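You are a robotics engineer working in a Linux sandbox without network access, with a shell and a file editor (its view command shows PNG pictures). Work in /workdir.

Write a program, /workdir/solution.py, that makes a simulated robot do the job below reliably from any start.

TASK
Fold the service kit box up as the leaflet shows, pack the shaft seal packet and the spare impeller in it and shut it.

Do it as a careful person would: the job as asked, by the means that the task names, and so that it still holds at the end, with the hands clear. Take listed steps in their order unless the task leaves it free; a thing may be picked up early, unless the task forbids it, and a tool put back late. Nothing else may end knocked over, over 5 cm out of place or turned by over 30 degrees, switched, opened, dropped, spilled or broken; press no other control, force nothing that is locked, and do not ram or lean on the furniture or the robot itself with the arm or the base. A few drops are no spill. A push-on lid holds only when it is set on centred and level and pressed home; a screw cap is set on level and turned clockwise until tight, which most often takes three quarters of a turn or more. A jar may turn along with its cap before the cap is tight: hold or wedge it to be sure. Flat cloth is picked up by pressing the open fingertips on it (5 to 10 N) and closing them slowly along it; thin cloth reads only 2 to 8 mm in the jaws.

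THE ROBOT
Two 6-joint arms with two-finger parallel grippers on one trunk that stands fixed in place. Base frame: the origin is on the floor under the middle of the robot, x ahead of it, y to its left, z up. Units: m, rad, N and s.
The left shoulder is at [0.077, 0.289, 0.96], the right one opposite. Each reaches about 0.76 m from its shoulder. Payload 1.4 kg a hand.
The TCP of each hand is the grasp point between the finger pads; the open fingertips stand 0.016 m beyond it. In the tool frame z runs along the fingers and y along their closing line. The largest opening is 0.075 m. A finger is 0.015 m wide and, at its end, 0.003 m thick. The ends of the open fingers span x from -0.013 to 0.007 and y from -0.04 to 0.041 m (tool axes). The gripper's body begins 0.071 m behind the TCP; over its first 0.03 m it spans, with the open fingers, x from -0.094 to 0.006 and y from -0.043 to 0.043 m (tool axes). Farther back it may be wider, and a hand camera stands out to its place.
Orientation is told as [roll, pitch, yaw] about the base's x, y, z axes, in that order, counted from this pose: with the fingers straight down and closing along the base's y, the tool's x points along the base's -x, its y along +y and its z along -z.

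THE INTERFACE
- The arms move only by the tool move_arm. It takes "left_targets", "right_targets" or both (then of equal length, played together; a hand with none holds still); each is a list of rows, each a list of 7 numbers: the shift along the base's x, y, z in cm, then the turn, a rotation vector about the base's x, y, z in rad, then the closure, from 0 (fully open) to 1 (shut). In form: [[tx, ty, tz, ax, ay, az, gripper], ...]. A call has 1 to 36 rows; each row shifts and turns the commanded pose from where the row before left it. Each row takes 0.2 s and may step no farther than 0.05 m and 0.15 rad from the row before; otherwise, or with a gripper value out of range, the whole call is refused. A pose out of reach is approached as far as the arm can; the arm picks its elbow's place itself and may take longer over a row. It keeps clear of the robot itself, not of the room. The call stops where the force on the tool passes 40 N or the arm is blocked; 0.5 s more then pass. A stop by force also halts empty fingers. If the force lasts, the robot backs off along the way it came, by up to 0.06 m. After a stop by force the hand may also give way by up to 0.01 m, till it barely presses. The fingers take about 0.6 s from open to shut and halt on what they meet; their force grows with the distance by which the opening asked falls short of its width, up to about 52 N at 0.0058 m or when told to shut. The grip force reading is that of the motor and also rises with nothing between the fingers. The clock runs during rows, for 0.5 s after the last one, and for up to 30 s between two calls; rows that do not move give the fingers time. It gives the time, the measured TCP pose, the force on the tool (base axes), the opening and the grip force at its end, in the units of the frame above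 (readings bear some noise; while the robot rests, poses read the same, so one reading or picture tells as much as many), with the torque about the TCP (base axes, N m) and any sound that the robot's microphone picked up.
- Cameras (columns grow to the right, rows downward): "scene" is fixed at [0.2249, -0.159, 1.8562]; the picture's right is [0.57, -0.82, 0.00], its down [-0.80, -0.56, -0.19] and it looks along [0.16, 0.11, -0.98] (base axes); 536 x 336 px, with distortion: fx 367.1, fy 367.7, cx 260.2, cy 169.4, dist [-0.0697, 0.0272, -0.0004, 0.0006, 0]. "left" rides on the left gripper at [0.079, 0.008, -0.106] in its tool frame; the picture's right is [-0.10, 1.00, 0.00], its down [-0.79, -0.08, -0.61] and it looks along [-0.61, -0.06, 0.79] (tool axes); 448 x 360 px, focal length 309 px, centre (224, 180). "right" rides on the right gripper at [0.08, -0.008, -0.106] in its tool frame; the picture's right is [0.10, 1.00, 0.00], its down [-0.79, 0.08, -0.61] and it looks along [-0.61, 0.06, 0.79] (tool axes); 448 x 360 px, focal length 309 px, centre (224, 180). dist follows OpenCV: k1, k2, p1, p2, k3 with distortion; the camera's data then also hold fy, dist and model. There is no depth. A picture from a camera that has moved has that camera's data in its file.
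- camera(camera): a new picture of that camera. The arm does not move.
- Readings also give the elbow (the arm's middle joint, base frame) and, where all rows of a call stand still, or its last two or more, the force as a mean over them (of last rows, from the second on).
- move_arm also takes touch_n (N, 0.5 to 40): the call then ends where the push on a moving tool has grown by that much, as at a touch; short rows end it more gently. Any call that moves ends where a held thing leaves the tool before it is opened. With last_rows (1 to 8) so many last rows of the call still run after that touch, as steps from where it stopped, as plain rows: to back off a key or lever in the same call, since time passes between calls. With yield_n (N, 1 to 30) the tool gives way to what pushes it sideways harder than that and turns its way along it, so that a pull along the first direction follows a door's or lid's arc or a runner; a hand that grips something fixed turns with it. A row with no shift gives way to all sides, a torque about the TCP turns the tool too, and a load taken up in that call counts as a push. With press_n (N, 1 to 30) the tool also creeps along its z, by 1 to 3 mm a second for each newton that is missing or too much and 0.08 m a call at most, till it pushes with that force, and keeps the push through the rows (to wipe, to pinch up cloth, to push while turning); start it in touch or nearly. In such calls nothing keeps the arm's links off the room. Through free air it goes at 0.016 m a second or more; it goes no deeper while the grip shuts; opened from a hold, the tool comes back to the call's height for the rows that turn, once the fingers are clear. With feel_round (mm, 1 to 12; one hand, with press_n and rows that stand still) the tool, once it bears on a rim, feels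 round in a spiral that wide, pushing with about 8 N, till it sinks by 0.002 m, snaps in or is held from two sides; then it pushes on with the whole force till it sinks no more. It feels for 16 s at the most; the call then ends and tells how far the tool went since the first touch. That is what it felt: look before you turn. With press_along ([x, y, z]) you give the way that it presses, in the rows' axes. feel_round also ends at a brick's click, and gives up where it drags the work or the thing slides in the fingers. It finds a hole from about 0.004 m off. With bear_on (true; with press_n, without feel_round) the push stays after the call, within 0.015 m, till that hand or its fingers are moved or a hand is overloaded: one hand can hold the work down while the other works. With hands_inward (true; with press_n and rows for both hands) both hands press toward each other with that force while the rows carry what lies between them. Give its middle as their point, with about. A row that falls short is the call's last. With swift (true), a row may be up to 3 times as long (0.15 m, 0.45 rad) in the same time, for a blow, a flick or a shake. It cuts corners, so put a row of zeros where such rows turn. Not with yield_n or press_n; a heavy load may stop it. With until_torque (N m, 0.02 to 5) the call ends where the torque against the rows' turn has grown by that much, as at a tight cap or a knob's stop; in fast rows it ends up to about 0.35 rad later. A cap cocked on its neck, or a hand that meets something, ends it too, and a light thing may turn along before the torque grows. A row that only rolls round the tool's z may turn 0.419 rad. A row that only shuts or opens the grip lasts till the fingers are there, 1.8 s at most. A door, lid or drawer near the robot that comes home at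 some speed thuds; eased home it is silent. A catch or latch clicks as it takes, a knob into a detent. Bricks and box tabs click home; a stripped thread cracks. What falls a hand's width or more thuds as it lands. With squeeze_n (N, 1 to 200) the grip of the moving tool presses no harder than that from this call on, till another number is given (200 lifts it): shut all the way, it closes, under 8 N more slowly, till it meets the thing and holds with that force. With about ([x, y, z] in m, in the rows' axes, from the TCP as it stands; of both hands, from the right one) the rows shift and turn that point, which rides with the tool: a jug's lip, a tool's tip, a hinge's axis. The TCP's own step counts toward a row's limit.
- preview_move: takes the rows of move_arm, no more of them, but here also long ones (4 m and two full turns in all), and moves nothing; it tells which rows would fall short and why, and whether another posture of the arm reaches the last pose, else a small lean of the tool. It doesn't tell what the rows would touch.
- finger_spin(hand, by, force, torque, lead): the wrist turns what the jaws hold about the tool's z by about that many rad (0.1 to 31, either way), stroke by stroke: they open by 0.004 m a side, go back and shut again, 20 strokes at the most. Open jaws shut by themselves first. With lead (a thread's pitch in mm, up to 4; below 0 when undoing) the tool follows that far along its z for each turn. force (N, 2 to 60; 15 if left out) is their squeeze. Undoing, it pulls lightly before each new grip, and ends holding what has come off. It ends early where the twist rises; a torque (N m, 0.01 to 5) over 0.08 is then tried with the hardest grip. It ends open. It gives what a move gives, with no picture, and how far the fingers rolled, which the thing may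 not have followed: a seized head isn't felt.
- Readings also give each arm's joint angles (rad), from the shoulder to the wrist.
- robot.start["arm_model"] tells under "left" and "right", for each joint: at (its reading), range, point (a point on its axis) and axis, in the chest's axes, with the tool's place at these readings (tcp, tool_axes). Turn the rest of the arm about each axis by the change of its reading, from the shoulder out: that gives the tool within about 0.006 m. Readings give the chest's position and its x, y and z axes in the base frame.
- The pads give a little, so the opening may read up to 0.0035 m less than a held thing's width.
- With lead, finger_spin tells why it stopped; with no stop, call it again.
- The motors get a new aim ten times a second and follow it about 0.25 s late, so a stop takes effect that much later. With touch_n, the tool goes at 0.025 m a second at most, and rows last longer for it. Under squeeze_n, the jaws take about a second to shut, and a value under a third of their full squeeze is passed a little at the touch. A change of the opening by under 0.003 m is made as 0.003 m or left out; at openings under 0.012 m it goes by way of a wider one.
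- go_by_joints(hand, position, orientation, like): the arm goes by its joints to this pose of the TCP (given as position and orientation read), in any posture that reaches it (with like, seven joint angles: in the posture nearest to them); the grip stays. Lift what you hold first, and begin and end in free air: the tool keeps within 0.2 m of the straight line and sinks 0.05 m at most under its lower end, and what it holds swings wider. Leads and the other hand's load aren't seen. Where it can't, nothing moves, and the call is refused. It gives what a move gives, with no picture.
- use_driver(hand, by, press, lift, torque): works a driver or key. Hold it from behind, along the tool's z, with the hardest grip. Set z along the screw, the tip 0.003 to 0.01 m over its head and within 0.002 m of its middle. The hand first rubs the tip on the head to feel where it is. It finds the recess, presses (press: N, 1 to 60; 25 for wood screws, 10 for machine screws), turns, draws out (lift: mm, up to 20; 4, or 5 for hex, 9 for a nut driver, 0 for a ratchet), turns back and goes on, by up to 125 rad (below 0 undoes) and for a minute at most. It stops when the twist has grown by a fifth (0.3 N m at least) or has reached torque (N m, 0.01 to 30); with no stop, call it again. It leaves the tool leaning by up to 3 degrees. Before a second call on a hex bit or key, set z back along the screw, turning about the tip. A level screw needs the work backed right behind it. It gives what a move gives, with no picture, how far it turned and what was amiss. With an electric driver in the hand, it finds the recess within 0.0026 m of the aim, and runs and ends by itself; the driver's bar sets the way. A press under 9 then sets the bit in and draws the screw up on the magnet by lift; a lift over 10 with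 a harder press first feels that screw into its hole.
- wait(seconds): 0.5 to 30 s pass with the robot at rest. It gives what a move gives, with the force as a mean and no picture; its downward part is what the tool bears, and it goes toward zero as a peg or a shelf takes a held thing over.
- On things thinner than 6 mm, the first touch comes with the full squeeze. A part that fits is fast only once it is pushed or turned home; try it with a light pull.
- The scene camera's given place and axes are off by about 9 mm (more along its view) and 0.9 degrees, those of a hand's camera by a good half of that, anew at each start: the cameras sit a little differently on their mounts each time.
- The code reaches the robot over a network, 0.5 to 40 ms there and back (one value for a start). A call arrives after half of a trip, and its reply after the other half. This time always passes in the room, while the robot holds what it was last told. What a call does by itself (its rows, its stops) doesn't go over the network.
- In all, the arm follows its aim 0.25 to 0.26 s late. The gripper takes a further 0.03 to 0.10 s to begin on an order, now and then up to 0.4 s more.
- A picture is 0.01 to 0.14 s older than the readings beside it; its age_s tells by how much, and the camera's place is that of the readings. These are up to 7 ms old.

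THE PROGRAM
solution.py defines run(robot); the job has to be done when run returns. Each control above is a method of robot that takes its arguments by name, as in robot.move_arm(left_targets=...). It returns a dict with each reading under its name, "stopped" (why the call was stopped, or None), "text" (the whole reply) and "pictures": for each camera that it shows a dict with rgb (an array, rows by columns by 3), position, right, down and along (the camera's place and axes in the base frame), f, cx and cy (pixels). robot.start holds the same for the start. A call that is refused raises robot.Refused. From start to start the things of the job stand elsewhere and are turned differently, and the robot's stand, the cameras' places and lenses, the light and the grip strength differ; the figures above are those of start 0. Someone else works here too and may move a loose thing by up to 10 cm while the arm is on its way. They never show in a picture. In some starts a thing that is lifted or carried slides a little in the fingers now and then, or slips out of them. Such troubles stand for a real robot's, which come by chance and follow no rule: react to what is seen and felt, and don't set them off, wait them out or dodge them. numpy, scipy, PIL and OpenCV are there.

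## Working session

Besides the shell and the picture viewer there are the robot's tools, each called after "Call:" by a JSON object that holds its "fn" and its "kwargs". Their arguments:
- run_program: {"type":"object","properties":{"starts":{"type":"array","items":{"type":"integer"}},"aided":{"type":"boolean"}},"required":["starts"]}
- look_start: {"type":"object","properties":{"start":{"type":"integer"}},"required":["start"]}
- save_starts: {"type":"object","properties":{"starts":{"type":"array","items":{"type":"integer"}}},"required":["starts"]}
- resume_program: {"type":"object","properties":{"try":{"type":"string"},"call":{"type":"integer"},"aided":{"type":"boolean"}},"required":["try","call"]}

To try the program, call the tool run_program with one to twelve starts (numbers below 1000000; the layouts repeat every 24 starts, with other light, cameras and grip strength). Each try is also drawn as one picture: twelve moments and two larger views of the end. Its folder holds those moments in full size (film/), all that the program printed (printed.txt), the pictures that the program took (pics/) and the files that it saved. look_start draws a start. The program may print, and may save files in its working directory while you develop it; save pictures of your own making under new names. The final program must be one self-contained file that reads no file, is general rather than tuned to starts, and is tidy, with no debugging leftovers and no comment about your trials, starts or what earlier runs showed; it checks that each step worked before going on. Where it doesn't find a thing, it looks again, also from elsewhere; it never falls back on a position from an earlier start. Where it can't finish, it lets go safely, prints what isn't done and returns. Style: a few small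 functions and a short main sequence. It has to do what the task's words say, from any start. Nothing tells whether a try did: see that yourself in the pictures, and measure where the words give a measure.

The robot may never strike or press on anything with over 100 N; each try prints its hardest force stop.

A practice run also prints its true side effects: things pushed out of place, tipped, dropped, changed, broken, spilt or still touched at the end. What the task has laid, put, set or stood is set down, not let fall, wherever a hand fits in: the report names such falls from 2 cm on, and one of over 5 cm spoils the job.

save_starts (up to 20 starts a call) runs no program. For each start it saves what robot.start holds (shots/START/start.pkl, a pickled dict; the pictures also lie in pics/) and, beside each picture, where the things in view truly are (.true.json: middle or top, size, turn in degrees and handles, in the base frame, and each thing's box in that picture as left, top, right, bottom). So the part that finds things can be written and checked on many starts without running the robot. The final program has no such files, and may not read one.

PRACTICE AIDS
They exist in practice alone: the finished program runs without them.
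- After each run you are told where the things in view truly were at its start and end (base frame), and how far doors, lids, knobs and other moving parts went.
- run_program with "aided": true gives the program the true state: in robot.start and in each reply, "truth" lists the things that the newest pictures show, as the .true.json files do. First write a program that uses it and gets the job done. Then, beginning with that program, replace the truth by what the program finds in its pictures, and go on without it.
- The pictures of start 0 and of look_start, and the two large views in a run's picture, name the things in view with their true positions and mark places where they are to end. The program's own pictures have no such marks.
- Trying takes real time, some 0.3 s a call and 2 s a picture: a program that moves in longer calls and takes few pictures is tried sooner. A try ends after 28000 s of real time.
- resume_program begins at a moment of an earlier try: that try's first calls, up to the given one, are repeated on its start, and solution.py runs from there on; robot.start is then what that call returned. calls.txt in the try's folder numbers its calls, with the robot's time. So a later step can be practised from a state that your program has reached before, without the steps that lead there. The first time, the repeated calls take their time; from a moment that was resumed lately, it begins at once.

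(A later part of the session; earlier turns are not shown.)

```bash
cd /workdir && sed -n 1,380p dev/p3.py
```

```text
from p2 import *
from collections import namedtuple
from itertools import product
from scipy.spatial.distance import cdist
HOLD = 18
MOST_GIVE = 118.0
SHUT = 1.0

# ---------------------------------------------------------------- choosing postures

POSE_SCALE = vec(14, 14, 4)
READY = {"left": vec(245, 420, 930), "right": vec(300, -330, 930)}


def rate(rig, name, tips, axes, force, opening=OPEN):
    """How well an arm follows each path (1 is comfortable, below 0 impossible), and where its balls pass.

    The robot's own guards watch the commanded posture, which a press leads far beyond the true one: both count.
    """
    shoulder = rig.arms[name].shoulder
    joints, margin = rig.joints_for(name, tips, axes)
    tcp, R, joint_axes, points = chain(shoulder, joints)
    lever = np.cross(joint_axes, (tcp + R @ TIP)[..., None, :] - points)
    lag = np.sum(lever * (force @ rig.axes.T)[..., None, :], -1) / STIFFNESS
    lag /= np.maximum(np.linalg.norm(np.sum(lever * lag[..., None], -2), axis=-1, keepdims=True) / MOST_GIVE, 1)
    margin = np.min([margin, 0.03 + np.minimum(joints + lag - JOINT_LOW, JOINT_HIGH - joints - lag).min(-1),
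                     5 * (0.25 - np.abs(lag).max(-1))], 0)
    joints = np.concatenate([joints, joints + lag], -2)
    balls = balls_of(shoulder, joints, np.tile(np.broadcast_to(opening, len(force)), 2)[:, None, None])
    camera = balls[..., :margin.shape[-1], 6, 2].min(-1) - TABLE - 45
    worst = np.min([margin.min(-1) / 0.15, rig.room(balls).min(-1) / 20, camera / 20], 0)
    return np.minimum(worst, 1) - 0.1 * np.abs(joints[..., 5]).max(-1), balls


def clearance(points, tips, axes, opening):
    """Distance from a hand in each pose to the nearest of the points."""
    local = np.einsum("...ki,...ij->...kj", points - tips[..., None, :], axes)
    x, y, back = local[..., 0], np.abs(local[..., 1]) - opening / 2, -local[..., 2]
    fingers = np.max([-back, x - 7, (-x - 6 - 1.1 * back) / 1.5, -x - 96, (y - 3 - 0.5 * back) / 1.1, y - 58], 0)
    return np.minimum(fingers, np.linalg.norm(local + TIP - BALLS[6], axis=-1) - 35).min(-1)


def postures(leans, step):
    """Tool axes with the fingers leaning in all directions and the camera on all sides, and their lean."""
    choices = list(product(leans, range(0, 360, step), range(0, 360, step)))
    return np.array([leaning(toward, lean) @ upright(side) for lean, toward, side in choices]), np.array(choices)[:, 0]


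def level_postures(leans, step):
    """Tool axes with both fingertips at one height, and their lean."""
    choices = list(product(leans, range(0, 360, step)))
    return np.array([leaning(side, lean) @ upright(side) for lean, side in choices]), np.abs(choices)[:, 0]


PUSH_AXES, PUSH_LEAN = postures((8, 18, 28, 38), 30)


def panel_frame(rig, name, **angles):
    """Rotation and shift of a panel in the box frame, with some creases set to other angles."""
    values = [angles.get(n, rig.belief.angle(n)) for n in NAMES]
    rotations, shifts = fold_up(np.zeros(3), 0, values)[:2]
    return (rotations, shifts) if name is None else (rotations[NAMES.index(name)], shifts[NAMES.index(name)])


def raised_card(rig, *states, skip=None):
    """Outline points of the card that stand above the table, now and in the states to come."""
    points, kept = [], np.array(NAMES)[EDGE_PANEL] != skip
    for angles in ({},) + states:
        rotations, shifts = panel_frame(rig, None, **angles)
        points.append((np.einsum("nij,nj->ni", rotations[EDGE_PANEL], EDGE_POINT) + shifts[EDGE_PANEL])[kept][::3])
    points = np.concatenate(points)
    return np.r_[points[points[:, 2] > 12], [-1000 * Z]]


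# ways for one hand to keep the box still: fingertip places, tool axes, costs, the downward force, and the jaws' opening
Holds = namedtuple("Holds", "tips axes cost press opening")


def pins(rig, places, *states, opening=OPEN):
    """The fingertips press the card down: apart, they keep it from turning too; shut, they need less room."""
    axes, lean = level_postures(range(-36, 37, 12), 15) if opening == OPEN else postures((10, 22, 34), 30)
    tips, axes, lean = np.repeat(places, len(axes), 0), np.tile(axes, (len(places), 1, 1)), np.tile(lean, len(places))
    room = clearance(raised_card(rig, *states), tips, axes, opening)
    return Holds(tips + 6 * np.abs(axes[:, 2, :1]) * Z, axes, lean / 150 + np.maximum(1.5 - room / 6, 0), HOLD, opening)


def grips(rig, panels=("side+", "side-"), press=0, *states):
    """The jaws take a raised side wall or wing from above."""
    tips, axes, cost = [], [], []
    for panel in panels:
        card, flap = raised_card(rig, *states, skip=panel), FLAPS[panel]
        for slide, side, lean in product(np.linspace(-1.2, 1.2, 6) * flap.slides[-1], (90, 270), range(-30, 41, 10)):
            tips.append(flap.crease + slide * Y + (flap.length - 27) * Z)
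            axes.append(leaning(side, -lean) @ upright(side))
            cost.append(abs(lean) / 150 + max(2 - clearance(card, tips[-1], axes[-1], 50) / 5, 0))
    return Holds(np.array(tips), np.array(axes), np.array(cost), press, 0)


def hold_cost(rig, holds):
    """The holds' own costs, and those of pressing where the table does not back the card."""
    spread = holds.opening / 2 * holds.axes[:, :, 1]
    return holds.cost + holds.press / 300 * (rig.overhang(holds.tips + spread) + rig.overhang(holds.tips - spread))


def best_of(scores, places, count):
    """The highest scores in each neighbourhood of places."""
    group = np.unique(np.round(places / 20), axis=0, return_inverse=True)[1].ravel()
    order = np.argsort(-scores)
    return np.concatenate([order[group[order] == g][:count] for g in range(group.max() + 1)])


def gaps(postures, path):
    """For each posture of one arm, the least distance from it to the other arm along a path."""
    distance = cdist(postures.reshape(-1, 3), path.reshape(-1, 3)).reshape(len(postures), len(RADII), -1, len(RADII))
    return (distance.min(2) - RADII - RADII[:, None]).min((1, 2))


def share_out(rig, tips, axes, force, opening, cost, holds):
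    """Pick the working hand and one of its paths, and the other hand's hold."""
    best = (-np.inf,)
    for name in HANDS:
        work, a = rate(rig, name, tips, axes, force, opening)
        hold, b = rate(rig, other(name), holds.tips[:, None] + [0 * Z, 70 * Z], np.stack([holds.axes] * 2, 1),
                       np.array([-holds.press * Z, 0 * Z]), vec(holds.opening, OPEN))
        work, hold = work - cost, hold - rig.vary(hold_cost(rig, holds))
        shortlist = best_of(hold, holds.tips, 30)
        for i in sorted(best_of(work, tips[:, 1], 20), key=lambda i: -work[i]):
            twist = np.abs(np.cross(tips[i] - holds.tips[shortlist, None], force)[..., 2]).max(-1) * (holds.opening > 0)
            total = work[i] + hold[shortlist] - np.maximum(twist - 75 - 3 * holds.opening, 0) / 200
            j, total = shortlist[total > best[0]], total[total > best[0]]
            if len(j):
                gap = np.minimum(*(gaps(b[j, 2 * k], half) for k, half in enumerate(np.split(a[i], 2))))
                total += np.interp(gap, (-100, 23, 40), (-12.6, -0.3, 0))
                k = total.argmax()
                best = max(best, (total[k], name, i, j[k], (work[i], hold[j[k]], gap[k])))
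    return best


# ---------------------------------------------------------------- holding and moving the box

def lift_off(rig, name):
    """Let go and raise the hand."""
    arm = rig.arms[name]
    if arm.width == 0:
        rig.to(name, force=0 * Z)
        rig.jaws(name, min(arm.opening + 30, OPEN))
        rig.play(may_slip=True)
    rig.to(name, force=0 * Z)
    arm.point = TIP
    p = rig.at(name, commanded=True)[0]
    rig.to(name, p + max(np.clip(150 - p[2], 0, 30), 90 - p[2]) * Z, speed=100)


def withdraw(rig, *names):
    """Take the hands to their own sides."""
    for name in names:
        if np.linalg.norm(rig.arms[name].pose()[0] - READY[name]) > 25:
            lift_off(rig, name)
            rig.travel(name, rig.local(READY[name]), rig.axes.T @ leaning(0, 15) @ upright(180), width=OPEN)
            rig.play(may_slip=True)
        if name in rig.adrift:
            rig.resync(name)


def hover(rig, name, tip, axes, width=OPEN):
    rig.arms[name].point = TIP
    rig.travel(name, tip, axes, width)
    rig.stay(name)
    rig.play()


def peer(rig, place, distance, sides, hands=HANDS):
    """Hover near a place, with a camera on one of its sides and turned toward it. Returns the hand."""
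    choices = list(product(sides, (0, 12, 24)))
    tips = np.array([place + distance * heading(side) for side, _ in choices])
    axes = np.array([leaning(side, -lean) @ upright(side) for side, lean in choices])
    scores = []
    for name in hands:
        score, balls = rate(rig, name, tips[:, None], axes[:, None], np.zeros((1, 3)))
        gap = gaps(balls[:, 0], rig.arms[other(name)].balls())
        scores.append(score + np.minimum(gap / 10 - 3, 0) - np.array(choices)[:, 1] / 100)
    hand, i = np.unravel_index(rig.vary(np.array(scores)).argmax(), np.shape(scores))
    print("peer", hands[hand], round(scores[hand][i], 2), np.array(choices[i]))
    hover(rig, hands[hand], tips[i], axes[i])
    return hands[hand]


def approach(rig, name, tip, axes):
    """Hover at a place in the box frame and see exactly where the box is, from elsewhere if need be."""
    origin, inward = rig.origin, (rig.local(rig.arms[name].shoulder) - tip) * [1, 1, 0]
    for view in range(3):
        if view < 2:
            hover(rig, name, tip + view * (70 * Z + max(1 - 440 / np.linalg.norm(inward), 0) * inward), axes)
        else:
            peer(rig, vec(0, 30, 170), 60, range(0, 360, 30), (name,))
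        share = rig.look(name)
        print("look", name, round(share, 2))
        if share > 0.55:
            break
    else:
        raise Stuck("the box's outline is not to be seen")
    if np.linalg.norm(rig.origin - origin) > 35:
        raise Stuck("the box is not where it was")
    if view:
        hover(rig, name, tip, axes)


def take_hold(rig, name, holds, j):
    place = holds.tips[j]
    approach(rig, name, place + 80 * Z, holds.axes[j])
    if holds.opening == 0:
        rig.to(name, place + 45 * Z, width=50, speed=100)
        rig.to(name, place)
        rig.play()
        if not nip(rig, name, 25):
            raise Stuck("a wall was missed")
    else:
        rig.jaws(name, holds.opening)
        rig.to(name, place + 14 * Z, speed=100)
        rig.to(name, place, speed=25)
    rig.to(name, force=-min(holds.press, MOST_GIVE / rig.arms[name].give(Z)) * Z)
    rig.play()
    rig.debug("hold", name)


def find_box_again(rig):
    belief = rig.belief
    place, yaw, agrees = rig.overview("scene").find_box(belief.origin, belief.x[3] + np.arange(-40, 41, 2), belief.angles, 160)
    print("again", place, yaw, round(agrees, 2))
    if agrees > 0.7 and np.linalg.norm((vec(*place[:2], yaw) - belief.pose) / POSE_SCALE) > 2:
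        belief.place_box(place, yaw)
        rig.use_box_frame()
    belief.loosen(6, 2)


def way_to(rig, pose):
    """The shift in the box frame and the turn that lead to a pose."""
    return rig.local(vec(*pose[:2], rig.origin[2])), pose[2] - rig.belief.x[3]


def slide_box(rig, pose, holds):
    """Take the box by a wall and slide it over the table to a pose, or as far toward it as one hand can go."""
    stages, best = [(0, 70), (0, 0), (0.5, 0), (1, 0), (1, 70)], (-np.inf,)
    for share, name in product((1, 0.7, 0.5, 0.3), HANDS):
        shift, twist = (share * part for part in way_to(rig, pose))
        tips = np.stack([holds.tips @ turn(Z, u * twist).T + u * shift + up * Z for u, up in stages], 1)
        axes = np.stack([turn(Z, u * twist) @ holds.axes for u, _ in stages], 1)
        score = rate(rig, name, tips, axes, np.zeros((5, 3)))[0] - rig.vary(holds.cost) + share / 2
        if score.max() > best[0]:
            best = score.max(), name, score.argmax(), shift, twist, tips
    score, name, j, shift, twist, tips = best
    print("slide", name, round(score, 2), holds.tips[j], shift, round(twist))
    take_hold(rig, name, holds, j)
    p0, R0 = rig.at(name)
    count = int(max(np.linalg.norm(tips[j, 3] - tips[j, 1]) / 10, abs(twist) / 3)) + 1
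    for u in np.arange(1, count + 1) / count:
        T = turn(Z, u * twist)
        rig.to(name, T @ holds.tips[j] + u * shift + 2 * Z, T @ holds.axes[j])
    rig.stay(name)
    rig.play()
    rig.debug("slid", name)
    p1, R1 = rig.at(name)
    turned = logm(R1 @ R0.T)[2] / DEG
    rig.belief.x[:2] += (rig.axes @ (p1 - turn(Z, turned) @ p0))[:2]
    rig.belief.x[3] += turned
    rig.belief.loosen(8, 4)
    rig.use_box_frame()
    lift_off(rig, name)
    rig.to(name, rig.at(name, commanded=True)[0] + 25 * Z, width=OPEN)
    rig.stay(name, 3)
    rig.play()
    share = rig.look(name)
    print("look", round(share, 2))
    withdraw(rig, name)


DRAG_PLACES = np.array([[x, y, CARD] for x in (-60, 0, 60) for y in (-160, -105, -50, 0, 50, 105, 160, 240)]
                       + [[x, y, CARD] for x in (-112, 112) for y in (-50, 0, 50)])


def drag_blank(rig, pose, press=9):
    """Slide and turn the flat blank under the fingertips of both hands."""
    shift, twist = way_to(rig, pose)

    def moved(places, u):
        return places @ turn(Z, u * twist).T + u * shift

    stages = [(0, 70), (0, 0), (0.5, 0), (1, 0), (1, 70)]
    axes, lean = postures((5, 15, 25), 45)
    tips = np.stack([moved(DRAG_PLACES, u) + up * Z for u, up in stages], 1)
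    force = np.array([-press * Z * (up == 0) for _, up in stages])
    scores, balls, picks = [], [], []
    for name in HANDS:
        score, passed = rate(rig, name, np.repeat(tips[:, None], len(axes), 1),
                             np.broadcast_to(axes[:, None], (len(tips), len(axes), 5, 3, 3)), force, 0)
        picks.append((score - lean / 100).argmax(1))
        scores.append(rig.vary((score - lean / 100).max(1)) - rig.overhang(tips).max(1) / 8)
        balls.append(passed[np.arange(len(tips)), picks[-1]])
    gap = (np.linalg.norm(balls[0][:, None, :, :, None] - balls[1][:, :, None], axis=-1) - RADII - RADII[:, None]).min((2, 3, 4))
    total = (scores[0][:, None] + scores[1] + np.minimum(gap / 12 - 3, 0)
             + np.minimum(cdist(DRAG_PLACES, DRAG_PLACES) / 300, 1))
    pair = np.unravel_index(total.argmax(), total.shape)
    print("drag", total[pair], DRAG_PLACES[list(pair)].ravel(), gap[pair])
    places = dict(zip(HANDS, DRAG_PLACES[list(pair)]))
    for name, i, pick in zip(HANDS, pair, picks):
        approach(rig, name, places[name] + 70 * Z, axes[pick[i]])
    for name, place in places.items():
        rig.to(name, place + 14 * Z, width=1)
        rig.to(name, place, speed=25)
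        rig.to(name, force=-press * Z)
    rig.play()
    before = np.array([rig.at(name)[0] for name in HANDS])
    count = int(max(np.linalg.norm(moved(p, 1) - p) for p in before) / 10) + 1
    for u in np.arange(1, count + 1) / count:
        for name, place in zip(HANDS, before):
            drag = 0.35 * press * unit(moved(place, u + 0.01) - moved(place, u) + 1e-9)
            rig.to(name, moved(place, u), force=drag - press * Z, speed=200)
    for name in HANDS:
        rig.stay(name, 2)
    rig.play()
    after = np.array([rig.at(name)[0] for name in HANDS])
    rig.debug(f"dragged {(after - moved(before, 1)).ravel()}")
    for name in HANDS:
        rig.to(name, force=-press * Z)
        rig.to(name, force=np.zeros(3))
        rig.to(name, rig.at(name, commanded=True)[0] + 70 * Z, speed=100)
        rig.to(name, width=OPEN)
        rig.stay(name, 4)
    rig.play()
    turned = bearing((after[0] - after[1]) @ turn(Z, bearing(before[0] - before[1])))
    rig.belief.place_box(rig.origin + rig.axes @ (after - before @ turn(Z, turned).T).mean(0), rig.belief.x[3] + turned)
    shares = [rig.look(name) for name in HANDS]
    print("looks", np.round(shares, 2).tolist())
    withdraw(rig, *HANDS)


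# ---------------------------------------------------------------- folding

# where a point of the hand is to be, the tool axes, the jaws' opening, that point, the way it pushes, and its force
Station = namedtuple("Station", "place axes opening point normal force")


def team_up(rig, choices, route, cost, holds):
    """Hold the box with one hand and bring the other over the start of the best route. Returns hand and choice."""
    def above(station):
        return station._replace(place=station.place * [1, 1, 0] + max(80, station.place[2] + 40) * Z, opening=OPEN, force=0 * Z)

    routes = [[above(r[0]), *r, above(r[-2])] for r in (route(*choice) for choice in choices)]
    tips = np.array([[s.place + s.axes @ (TIP - s.point) for s in r] for r in routes])
    axes = np.array([[s.axes for s in r] for r in routes])
    score, name, i, j, parts = share_out(rig, tips, axes, np.array([s.force for s in routes[0]]),
                                         np.array([s.opening for s in routes[0]]), rig.vary(cost), holds)
    print(name, np.array(parts), choices[i], "hold", holds.tips[j], holds.axes[j, :, 2] * 10, holds.axes[j, :, 0] * 10)
    take_hold(rig, other(name), holds, j)
    rig.belief.loosen(2, 1.5)
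    approach(rig, name, tips[i, 0], axes[i, 0])
    rig.vantage = tips[i, -1], axes[i, -1]
    return name, choices[i]


def measure(rig, name, panel):
    """Read a crease's angle in this hand's picture. Returns the share of the box's outline that agrees."""
    picture = rig.picture(name)
    rig.belief.loosen(3, 1)
    rig.belief.expect(panel, rig.overview(name, picture).find_angle(rig.belief, panel), 6)
    coarse = rig.belief.angle(panel)
    share = rig.look(name, picture)
    print("measure", panel, coarse, round(share, 2), round(rig.belief.angle(panel)))
    return share


def inspect(rig, name, panel, expected, least):
    """Check a crease from above the finished work, and withdraw both hands."""
    rig.belief.expect(panel, expected, 6)
    lift_off(rig, name)
    hover(rig, name, *rig.vantage)
    measure(rig, name, panel)
    withdraw(rig, name, other(name))
    if rig.belief.angle(panel) < least:
        raise Stuck(f"the {panel} does not stay folded")
```

```bash
cd /workdir && sed -n 380,720p dev/p3.py
```

```text
        raise Stuck(f"the {panel} does not stay folded")


def review(rig, panel):
    """Look along a crease and return its angle."""
    R, t = panel_frame(rig, panel)
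    _, _, axis, outline = PANELS[panel]
    middle, axis = R @ vec(*np.mean(outline, 0), 0) + t, R @ axis
    above = middle * [1, 1, 0] + 140 * Z
    if abs(axis[2]) > 0.7:
        name = peer(rig, above, 0, range(0, 360, 30))
    else:
        name = peer(rig, above, 125, bearing(axis) + vec(-15, 0, 15, 165, 180, 195))
    measure(rig, name, panel)
    withdraw(rig, name, other(name))
    return rig.belief.angle(panel)


def sweep(rig, routes, rows_held=15, repeats=2):
    """Lead each hand through its stations.

    A soft arm only keeps to its path if it is led by the card's resistance, so that push is corrected on the way.
    """
    more = {name: np.zeros(3) for name in routes}
    for k, stations in enumerate(zip(*(route + route[-1:] * repeats for route in routes.values()))):
        for name, s in zip(routes, stations):
            rig.arms[name].point = s.point
            rig.to(name, s.place, s.axes, s.force + more[name], s.opening, speed=40)
            rig.stay(name)
        rig.play(may_slip=True)
        for name, s in zip(routes, stations):
            error = (s.place - rig.at(name)[0]) * (k > 0)
            more[name] += error / vec(11, 11, 8) if s.normal is None else error @ s.normal * s.normal / 10
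            more[name] *= min(1, 3 / max(np.linalg.norm(more[name]), 1e-6))
            rig.debug(f"swept {s.place} {more[name]}", name)
    rig.stay(name, rows_held)
    rig.play()
    rig.debug("held", name)


def slack_start(stations):
    return [stations[0]._replace(force=0 * Z)] + stations[1:]


def back_off(rig, name, stations):
    for s in stations[::-1]:
        rig.arms[name].point = s.point
        rig.to(name, s.place, s.axes, 0 * Z, s.opening)


def set_after(held):
    """The angle to which a crease springs back."""
    return 0.635 * held - 6


def jaws_across(out, side, lean, tilt):
    """Tool axes with the jaws closing across a crease; the fingers lean along it and tilt toward the free edge."""
    along = np.cross(out, Z)
    return turn(along, tilt) @ turn(out, lean) @ upright(bearing(along) + side)


def finger(out, axes, opening):
    """The fingertip that lies farther along `out`, in the tool frame."""
    return TIP + np.sign(out @ axes[:, 1]) * opening / 2 * Y


# a point on its crease, the direction to its free edge, its length, the force that bends it there, places along it,
# and the angle at which it rests
Flap = namedtuple("Flap", "crease out length bend slides rest", defaults=[0])
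FLAPS = {"flap": Flap(FLAP * Y, Y, 44.7, 4.2, (-35, 0, 35)), "front": Flap(-END * Y, -Y, 109.2, 2.3, (-12, 0, 12))}
for _m, _tag in ((1, "+"), (-1, "-")):
    FLAPS["side" + _tag] = Flap(_m * SIDE * X, _m * X, 53.5, 3.7, (-40, -20, 0, 20, 40))
    FLAPS["wing" + _tag] = Flap(_m * WING * X + 215 * Y, _m * X, 45.5, 3.7, (-20, -8, 4))
EDGE_PUSH, CARRIED = 8.3, 0.72


def hook_choices(flap):
    """Places along the crease, sides for the camera, leans and tilts, with their costs."""
    choices = list(product(flap.slides, (0, 180), range(-24, 25, 6), (-8, -18, -28)))
    return choices, [(lean / 35) ** 2 + abs(slide) / 300 + tilt / 100 for slide, _, lean, tilt in choices]


def hook_route(flap, angles, slide, side, lean, tilt):
    """The outer finger at the flat flap's edge, and then behind the flap at each of the angles."""
    crease, out, length, bend, _, rest = flap
    crease = crease + slide * np.abs(np.cross(out, Z)) + 6 * abs(np.sin(lean * DEG)) * Z
    axes = jaws_across(out, side, lean, -7)
    stations = [Station(crease + length * out, axes, OPEN, finger(out, axes, OPEN), -out, -3 * Z - EDGE_PUSH * out)]
    for angle in angles:
        now, opening = np.interp(angle, (70, 125), (-7, tilt)), np.interp(angle, (60, 100), (OPEN, 26))
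        T, axes = turn(np.cross(out, Z), angle), jaws_across(out, side, lean, now)
        overlap = np.interp(angle, (35, 55, 85, 100, 135), (11, 8, 13, 13, 9))
        place = T @ (length * out - CARD / 2 * Z - overlap * turn(np.cross(out, Z), max(90 - angle + now, 0)) @ out)
        place[2] = max(2, place[2] + CARD / 2)
        push = bend * np.clip((angle - rest) / (0.575 * rest + 10), 0, 1)
        stations.append(Station(crease + place, axes, opening, finger(out, axes, opening), T @ Z if angle < 50 else None,
                                push * T @ (Z - np.interp(angle, (35, 70), (1, 0)) * out)))
    return stations


def lift_edge(rig, name, flap, edge, axes, effort):
    """Press a finger's pad against a flat flap's edge and carry the edge up by friction.

    Returns how far from the crease the finger ends: one that has slipped over the edge is much nearer.
    """
    holder, out = other(name), flap.out
    held, press = rig.arms[holder].force @ rig.axes, effort * min(EDGE_PUSH, 3.2 * flap.bend)
    rig.to(name, edge + 9 * out + 16 * Z, axes, speed=100)
    rig.stay(name)
    rig.to(name, edge + 9 * out, speed=25)
    rig.to(name, force=-4 * Z)
    rig.to(name, edge, force=-4 * Z - 6 * out, speed=15)
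    rig.to(holder, force=held + 2 * out)
    rig.stay(name, 2)
    rig.play()
    rig.debug("at edge", name)
    crease = rig.at(name)[0] * [1, 1, 0] + edge[2] * Z - flap.length * out
    rig.to(name, force=-2 * Z - press * out)
    rig.to(holder, force=held + (press - 4.5) * out)
    for angle in np.r_[0:18:2, 18:40:3]:
        T = turn(np.cross(out, Z), angle)
        rig.to(name, crease + flap.length * T @ out, force=T @ (flap.bend * min(0.08 + angle / 16.5, 1) * Z - press * out))
    rig.stay(name, 2)
    rig.play()
    along, short = (rig.at(name)[0] - crease) @ T @ np.stack([out, -Z], 1)
    rig.debug(f"lifted {along:.0f} {short:.0f}", name)
    if along > CARRIED * flap.length:
        if short > 10:
            rig.to(name, force=rig.arms[name].force @ rig.axes + min((short - 5) / 9, 1.3) * T @ Z)
            rig.play()
        rig.call("wait", seconds=2.5)
        rig.debug("dwelt", name)
    rig.to(name, force=np.zeros(3))
    rig.to(holder, force=held)
    rig.to(name, crease + (flap.length + 12) * out + 38 * Z)
    return along


def lift_flap(rig, name, flap, choice):
    """Raise a flap's edge far enough for a finger to get behind it, and put the finger there."""
    edge, = hook_route(flap, (), *choice)
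    rig.arms[name].point = edge.point
    if flap.rest > 8:
        rig.to(name, edge.place + 12 * flap.out + 75 * Z)
    else:
        for tilt, effort in ((-7, 1.04), (-4, 1.11), (-8, 1.11), (-5, 1.16), (-10, 1.16), (-7, 1.22)):
            along = lift_edge(rig, name, flap, edge.place, jaws_across(flap.out, *choice[1:3], tilt), effort)
            if along > min(CARRIED * flap.length, flap.length - 26):
                break
        if along <= CARRIED * flap.length:
            raise Stuck("a flap could not be lifted")
    rig.to(name, edge.place + 12 * flap.out + 2 * Z, edge.axes)
    rig.play(); rig.debug("released", name)


def bear_down(rig, name, station, depth):
    """Press ever harder till the finger has sunk by the given depth, and hold it there."""
    way = unit(station.force / np.linalg.norm(station.force) - Z)
    rig.to(name, force=8 * way)
    rig.stay(name, 3)
    rig.play()
    start, force, sunk = rig.at(name)[0], 8, 0
    for _ in range(25):
        force = np.clip(force + np.clip((depth - sunk) / 4, -1, 1.5), 8, 20)
        rig.to(name, start + sunk * unit(station.force), force=force * way)
        rig.stay(name)
        rig.play()
        sunk = (rig.at(name)[0] - start) @ unit(station.force)
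        rig.debug(f"bear {force:.1f} {sunk:.1f}", name)
        if sunk > depth - 1:
            break
    rig.to(name, force=(force - 3) * way)
    rig.stay(name, 15)
    rig.play()
    rig.debug("held", name)


def fold_flap(rig, panel, holds, over, least):
    """Lift a flap's edge, hook the finger behind it, carry it past upright and hold it till the crease has set."""
    children = [child for child in NAMES if PANELS[child][0] == panel]
    if rig.retries:
        for child in children:
            rig.belief.expect(child, rig.belief.angle(child), 18)
        if review(rig, panel) > least + 2:
            return
    flap = FLAPS[panel]._replace(rest=max(rig.belief.angle(panel), 0))
    choices, cost = hook_choices(flap)
    name, choice = team_up(rig, choices, lambda *c: hook_route(flap, (60, min(100, over), over), *c), cost, holds)
    lift_flap(rig, name, flap, choice)
    for child in children:
        rig.belief.expect(child, -28 if "ear" in child else 24, 10)
    if panel.startswith(("side", "wing")):
        stations = hook_route(flap, np.linspace(15, 138, 13), *choice)[1:]
        sweep(rig, {name: slack_start(stations)}, 0)
        bear_down(rig, name, stations[-1], (10.5 if "side" in panel else 5) + 4 * (flap.rest > 70))
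    else:
        flap = flap._replace(length=min(flap.length, 97))
        stations = hook_route(flap, np.arange(over, 10, -11)[::-1], *choice)[1:]
        sweep(rig, {name: slack_start(stations)})
    back_off(rig, name, stations[5:])
    inspect(rig, name, panel, set_after(over), least)


BASE_PLACES = np.array([[x, y, CARD] for x in range(-40, 41, 20) for y in range(-60, 61, 20)])
LID_PLACES = np.array([[x, y, CARD] for x in range(-60, 61, 20) for y in (165, 185, 205, 220, 235)])
WING_HOLDS = np.array([[x, y, CARD] for x in (10, -10, -30) for y in (197, 215, 233)])


def nip(rig, name, squeeze=20):
    """Shut the jaws and tell whether they hold a single sheet of card."""
    rig.jaws(name, 0)
    rig.play(squeeze_n=squeeze)
    rig.debug("nipped", name)
    return 1 < rig.arms[name].opening < 4.5


def fold_ear(rig, m, n, holds):
    """Take an ear by its upper edge, swing it in past square and hold it till its crease has set."""
    wall, panel = "side" + "+-"[m < 0], ("front" if n < 0 else "back") + " ear" + "+-"[m < 0]

    def route(side, lean, early, count=5):
        # with the camera ahead, a leaning finger has to keep its back off the side wall
        stations, spot = [], vec(126, EAR + 37, CARD / 2) + max(lean, 0) * (side == 0) * vec(0.2, 0.35, 0)
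        for k, angle in enumerate(np.linspace(rig.belief.angle(panel) + early, 148, count)):
            R, t = panel_frame(rig, panel, **{panel: angle, wall: min(rig.belief.angle(wall), 88)})
            toward = bearing(n * R[:, 1])
            stations.append(Station(R @ (spot * [m, n, 1]) + t, leaning(toward, lean) @ upright(toward + side),
                                    0 if k else 60, TIP, None, 0 * Z))
        return stations

    if rig.retries and review(rig, panel) > 85:
        return
    choices = [choice for choice in product((0, 180), range(-24, 25, 6), (8, 22)) if choice[0] or choice[1] <= 12]
    name, choice = team_up(rig, choices, route, [(lean / 40) ** 2 + early / 200 for _, lean, early in choices], holds)
    first, *stations = route(*choice, 18)
    rig.to(name, first.place + 25 * Z, first.axes, width=66)
    rig.to(name, first.place)
    rig.play()
    if not nip(rig, name):
        raise Stuck("the " + panel + " was missed")
    for s in stations:
        rig.to(name, s.place, s.axes, 0.7 * Z)
    sweep(rig, {name: [stations[-1]._replace(force=0.7 * Z)] * 3}, 30)
    back_off(rig, name, stations[11:])
    inspect(rig, name, panel, set_after(148), 82)


FRONT_HOLDS = np.array([[x, y, CARD] for x in (-25, 0, 25) for y in (15, 30, 45, 55)])
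RAISE_HOLDS = np.array([[x, y, CARD] for x in (-25, 0, 25) for y in (10, 25, 40)])
# the angles of the front wall, its top and its inner wall; how far along that one finger pushes; how hard ahead and down;
# and how far the other finger stands off the upright wall
LAY_OVER = [(15, 10, 0, 52, 0, 0, 99), (28, 10, 0, 44, 0, 0, 99), (40, 10, 0, 38, 0.5, 0, 99), (52, 10, 0, 32, 1.5, 0, 99),
            (64, 12, 0, 28, 2, 0, 99), (76, 15, 0, 26, 2.5, 0, 99), (88, 20, 2, 26, 3, 0.5, 99), (90, 32, 5, 26, 3.5, 2, 99),
            (90, 46, 7, 26, 3.5, 3, 99), (90, 60, 8, 26, 3.5, 4, 99), (90, 74, 9, 26, 3.5, 4, 99)]
ROLL_IN = [(90, 78, 9, 26, 2.5, 3, 13), (90, 80, 9, 26, 4.5, 3, 6), (90, 82, 9, 26, 5.5, 3, 0), (90, 84, 9, 26, 5.5, 3, 0),
           (90, 88, 10, 26, 5, 4.5, 0), (90, 90, 14, 28, 4, 5.5, 0), (90, 90, 22, 30, 3, 6, 0), (90, 90, 32, 32, 2, 6, 0),
           (90, 90, 42, 35, 1, 5.5, 0), (90, 90, 50, 39, 0, 5, 0), (90, 90, 57, 43, 0, 4, 0), (90, 90, 62, 46, 0, 3, 0)]


def click_tabs(rig, name):
    """Pinch the rolled wall flat, wring the eased jaws down it till its tabs click, and press its top level."""
    arm = rig.arms[name]
    for squeeze in (15, 35, 45, 55):
        if arm.opening > 10:
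            rig.jaws(name, 0)
            rig.stay(name, 5)
            rig.play(may_slip=True, squeeze_n=squeeze)
            rig.debug("pinched", name)
    if arm.opening > 10:
        raise Stuck("the inner wall does not go down")
    arm.point, arm.aim, flat = TIP, arm.joints, arm.opening
    wall, axes = rig.at(name)[0] * [1, 1, 0], rig.at(name)[1]

    def pinch(width):
        rig.to(name, force=0 * Z)
        rig.jaws(name, 13)
        rig.to(name, wall + 16 * Z, axes, force=2 * Z)
        rig.play(may_slip=True, squeeze_n=200)
        rig.jaws(name, width)
        rig.stay(name, 4)
        rig.play(may_slip=True)
        rig.debug("eased", name)

    for ease in (0.8, 1.1, 0.6, 0.8, 1.4, 0.4):
        if rig.clicks < 2:
            pinch(flat + ease)
            rig.to(name, force=-15 * Z)
            for twist in (7, -7, 7, 0):
                rig.to(name, R=turn(Y, twist) @ axes)
            rig.play(may_slip=True)
            rig.debug("slid", name)
            pinch(flat - 1)
    rig.to(name, force=0 * Z)
    rig.jaws(name, 26)
    rig.play(may_slip=True, squeeze_n=30)
    rig.to(name, wall + 72 * Z)
    rig.jaws(name, 2)
    rig.to(name, wall + 57 * Z + Y, speed=25)
    rig.to(name, force=-16 * Z)
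    rig.stay(name, 15)
    rig.play()
    rig.debug("topped", name)
    if rig.clicks < 2:
        raise Stuck("the tabs did not click")


def roll_front(rig, holds):
    """Push the front wall upright, roll its inner wall over the ears and squeeze the two together till the tabs click."""
    def route(slide, side, lean, tilt, steps=(LAY_OVER[0], LAY_OVER[6], ROLL_IN[4], ROLL_IN[-1])):
        stations = []
        for front, top, inner, radius, ahead, down, clear in steps:
            R, t = panel_frame(rig, "inner", front=front, top=top, inner=inner)
            place, normal = R @ vec(slide, -136.5 - radius, 0) + t, R[:, 2]
            axes = jaws_across(-Y, side, lean, -np.interp(top + inner, (90, 140), (tilt, 0)))
            opening = np.clip(place[1] + END + 6 + clear, 0, 60) if clear < 99 else 60
            back = np.array([[0, 0, 0], [0, 3, 0], [0, 7.5, -13]]) * [1, np.sign(axes[1, 1]), 1] @ axes.T
            stations.append(Station(place - (back @ normal).max() * normal, axes, opening, finger(Y, axes, opening),
                                    None, vec(0, ahead, -down)))
        return stations

    choices = list(product((-15, 0, 15), (0, 180), range(-24, 25, 6), (20,)))
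    name, choice = team_up(rig, choices, route, [(lean / 35) ** 2 + abs(slide) / 300 for slide, _, lean, _ in choices], holds)
    rig.jaws(name, 60)
    rig.to(other(name), force=rig.arms[other(name)].force @ rig.axes - 2 * Y)
    sweep(rig, {name: route(*choice, LAY_OVER)}, 0, 0)
    sweep(rig, {name: route(*choice, ROLL_IN)}, 2)
    for panel in ("top", "inner"):
        rig.belief.expect(panel, 90, 20)
    rig.belief.expect("front", 90, 5)
    click_tabs(rig, name)
    withdraw(rig, name, other(name))
```

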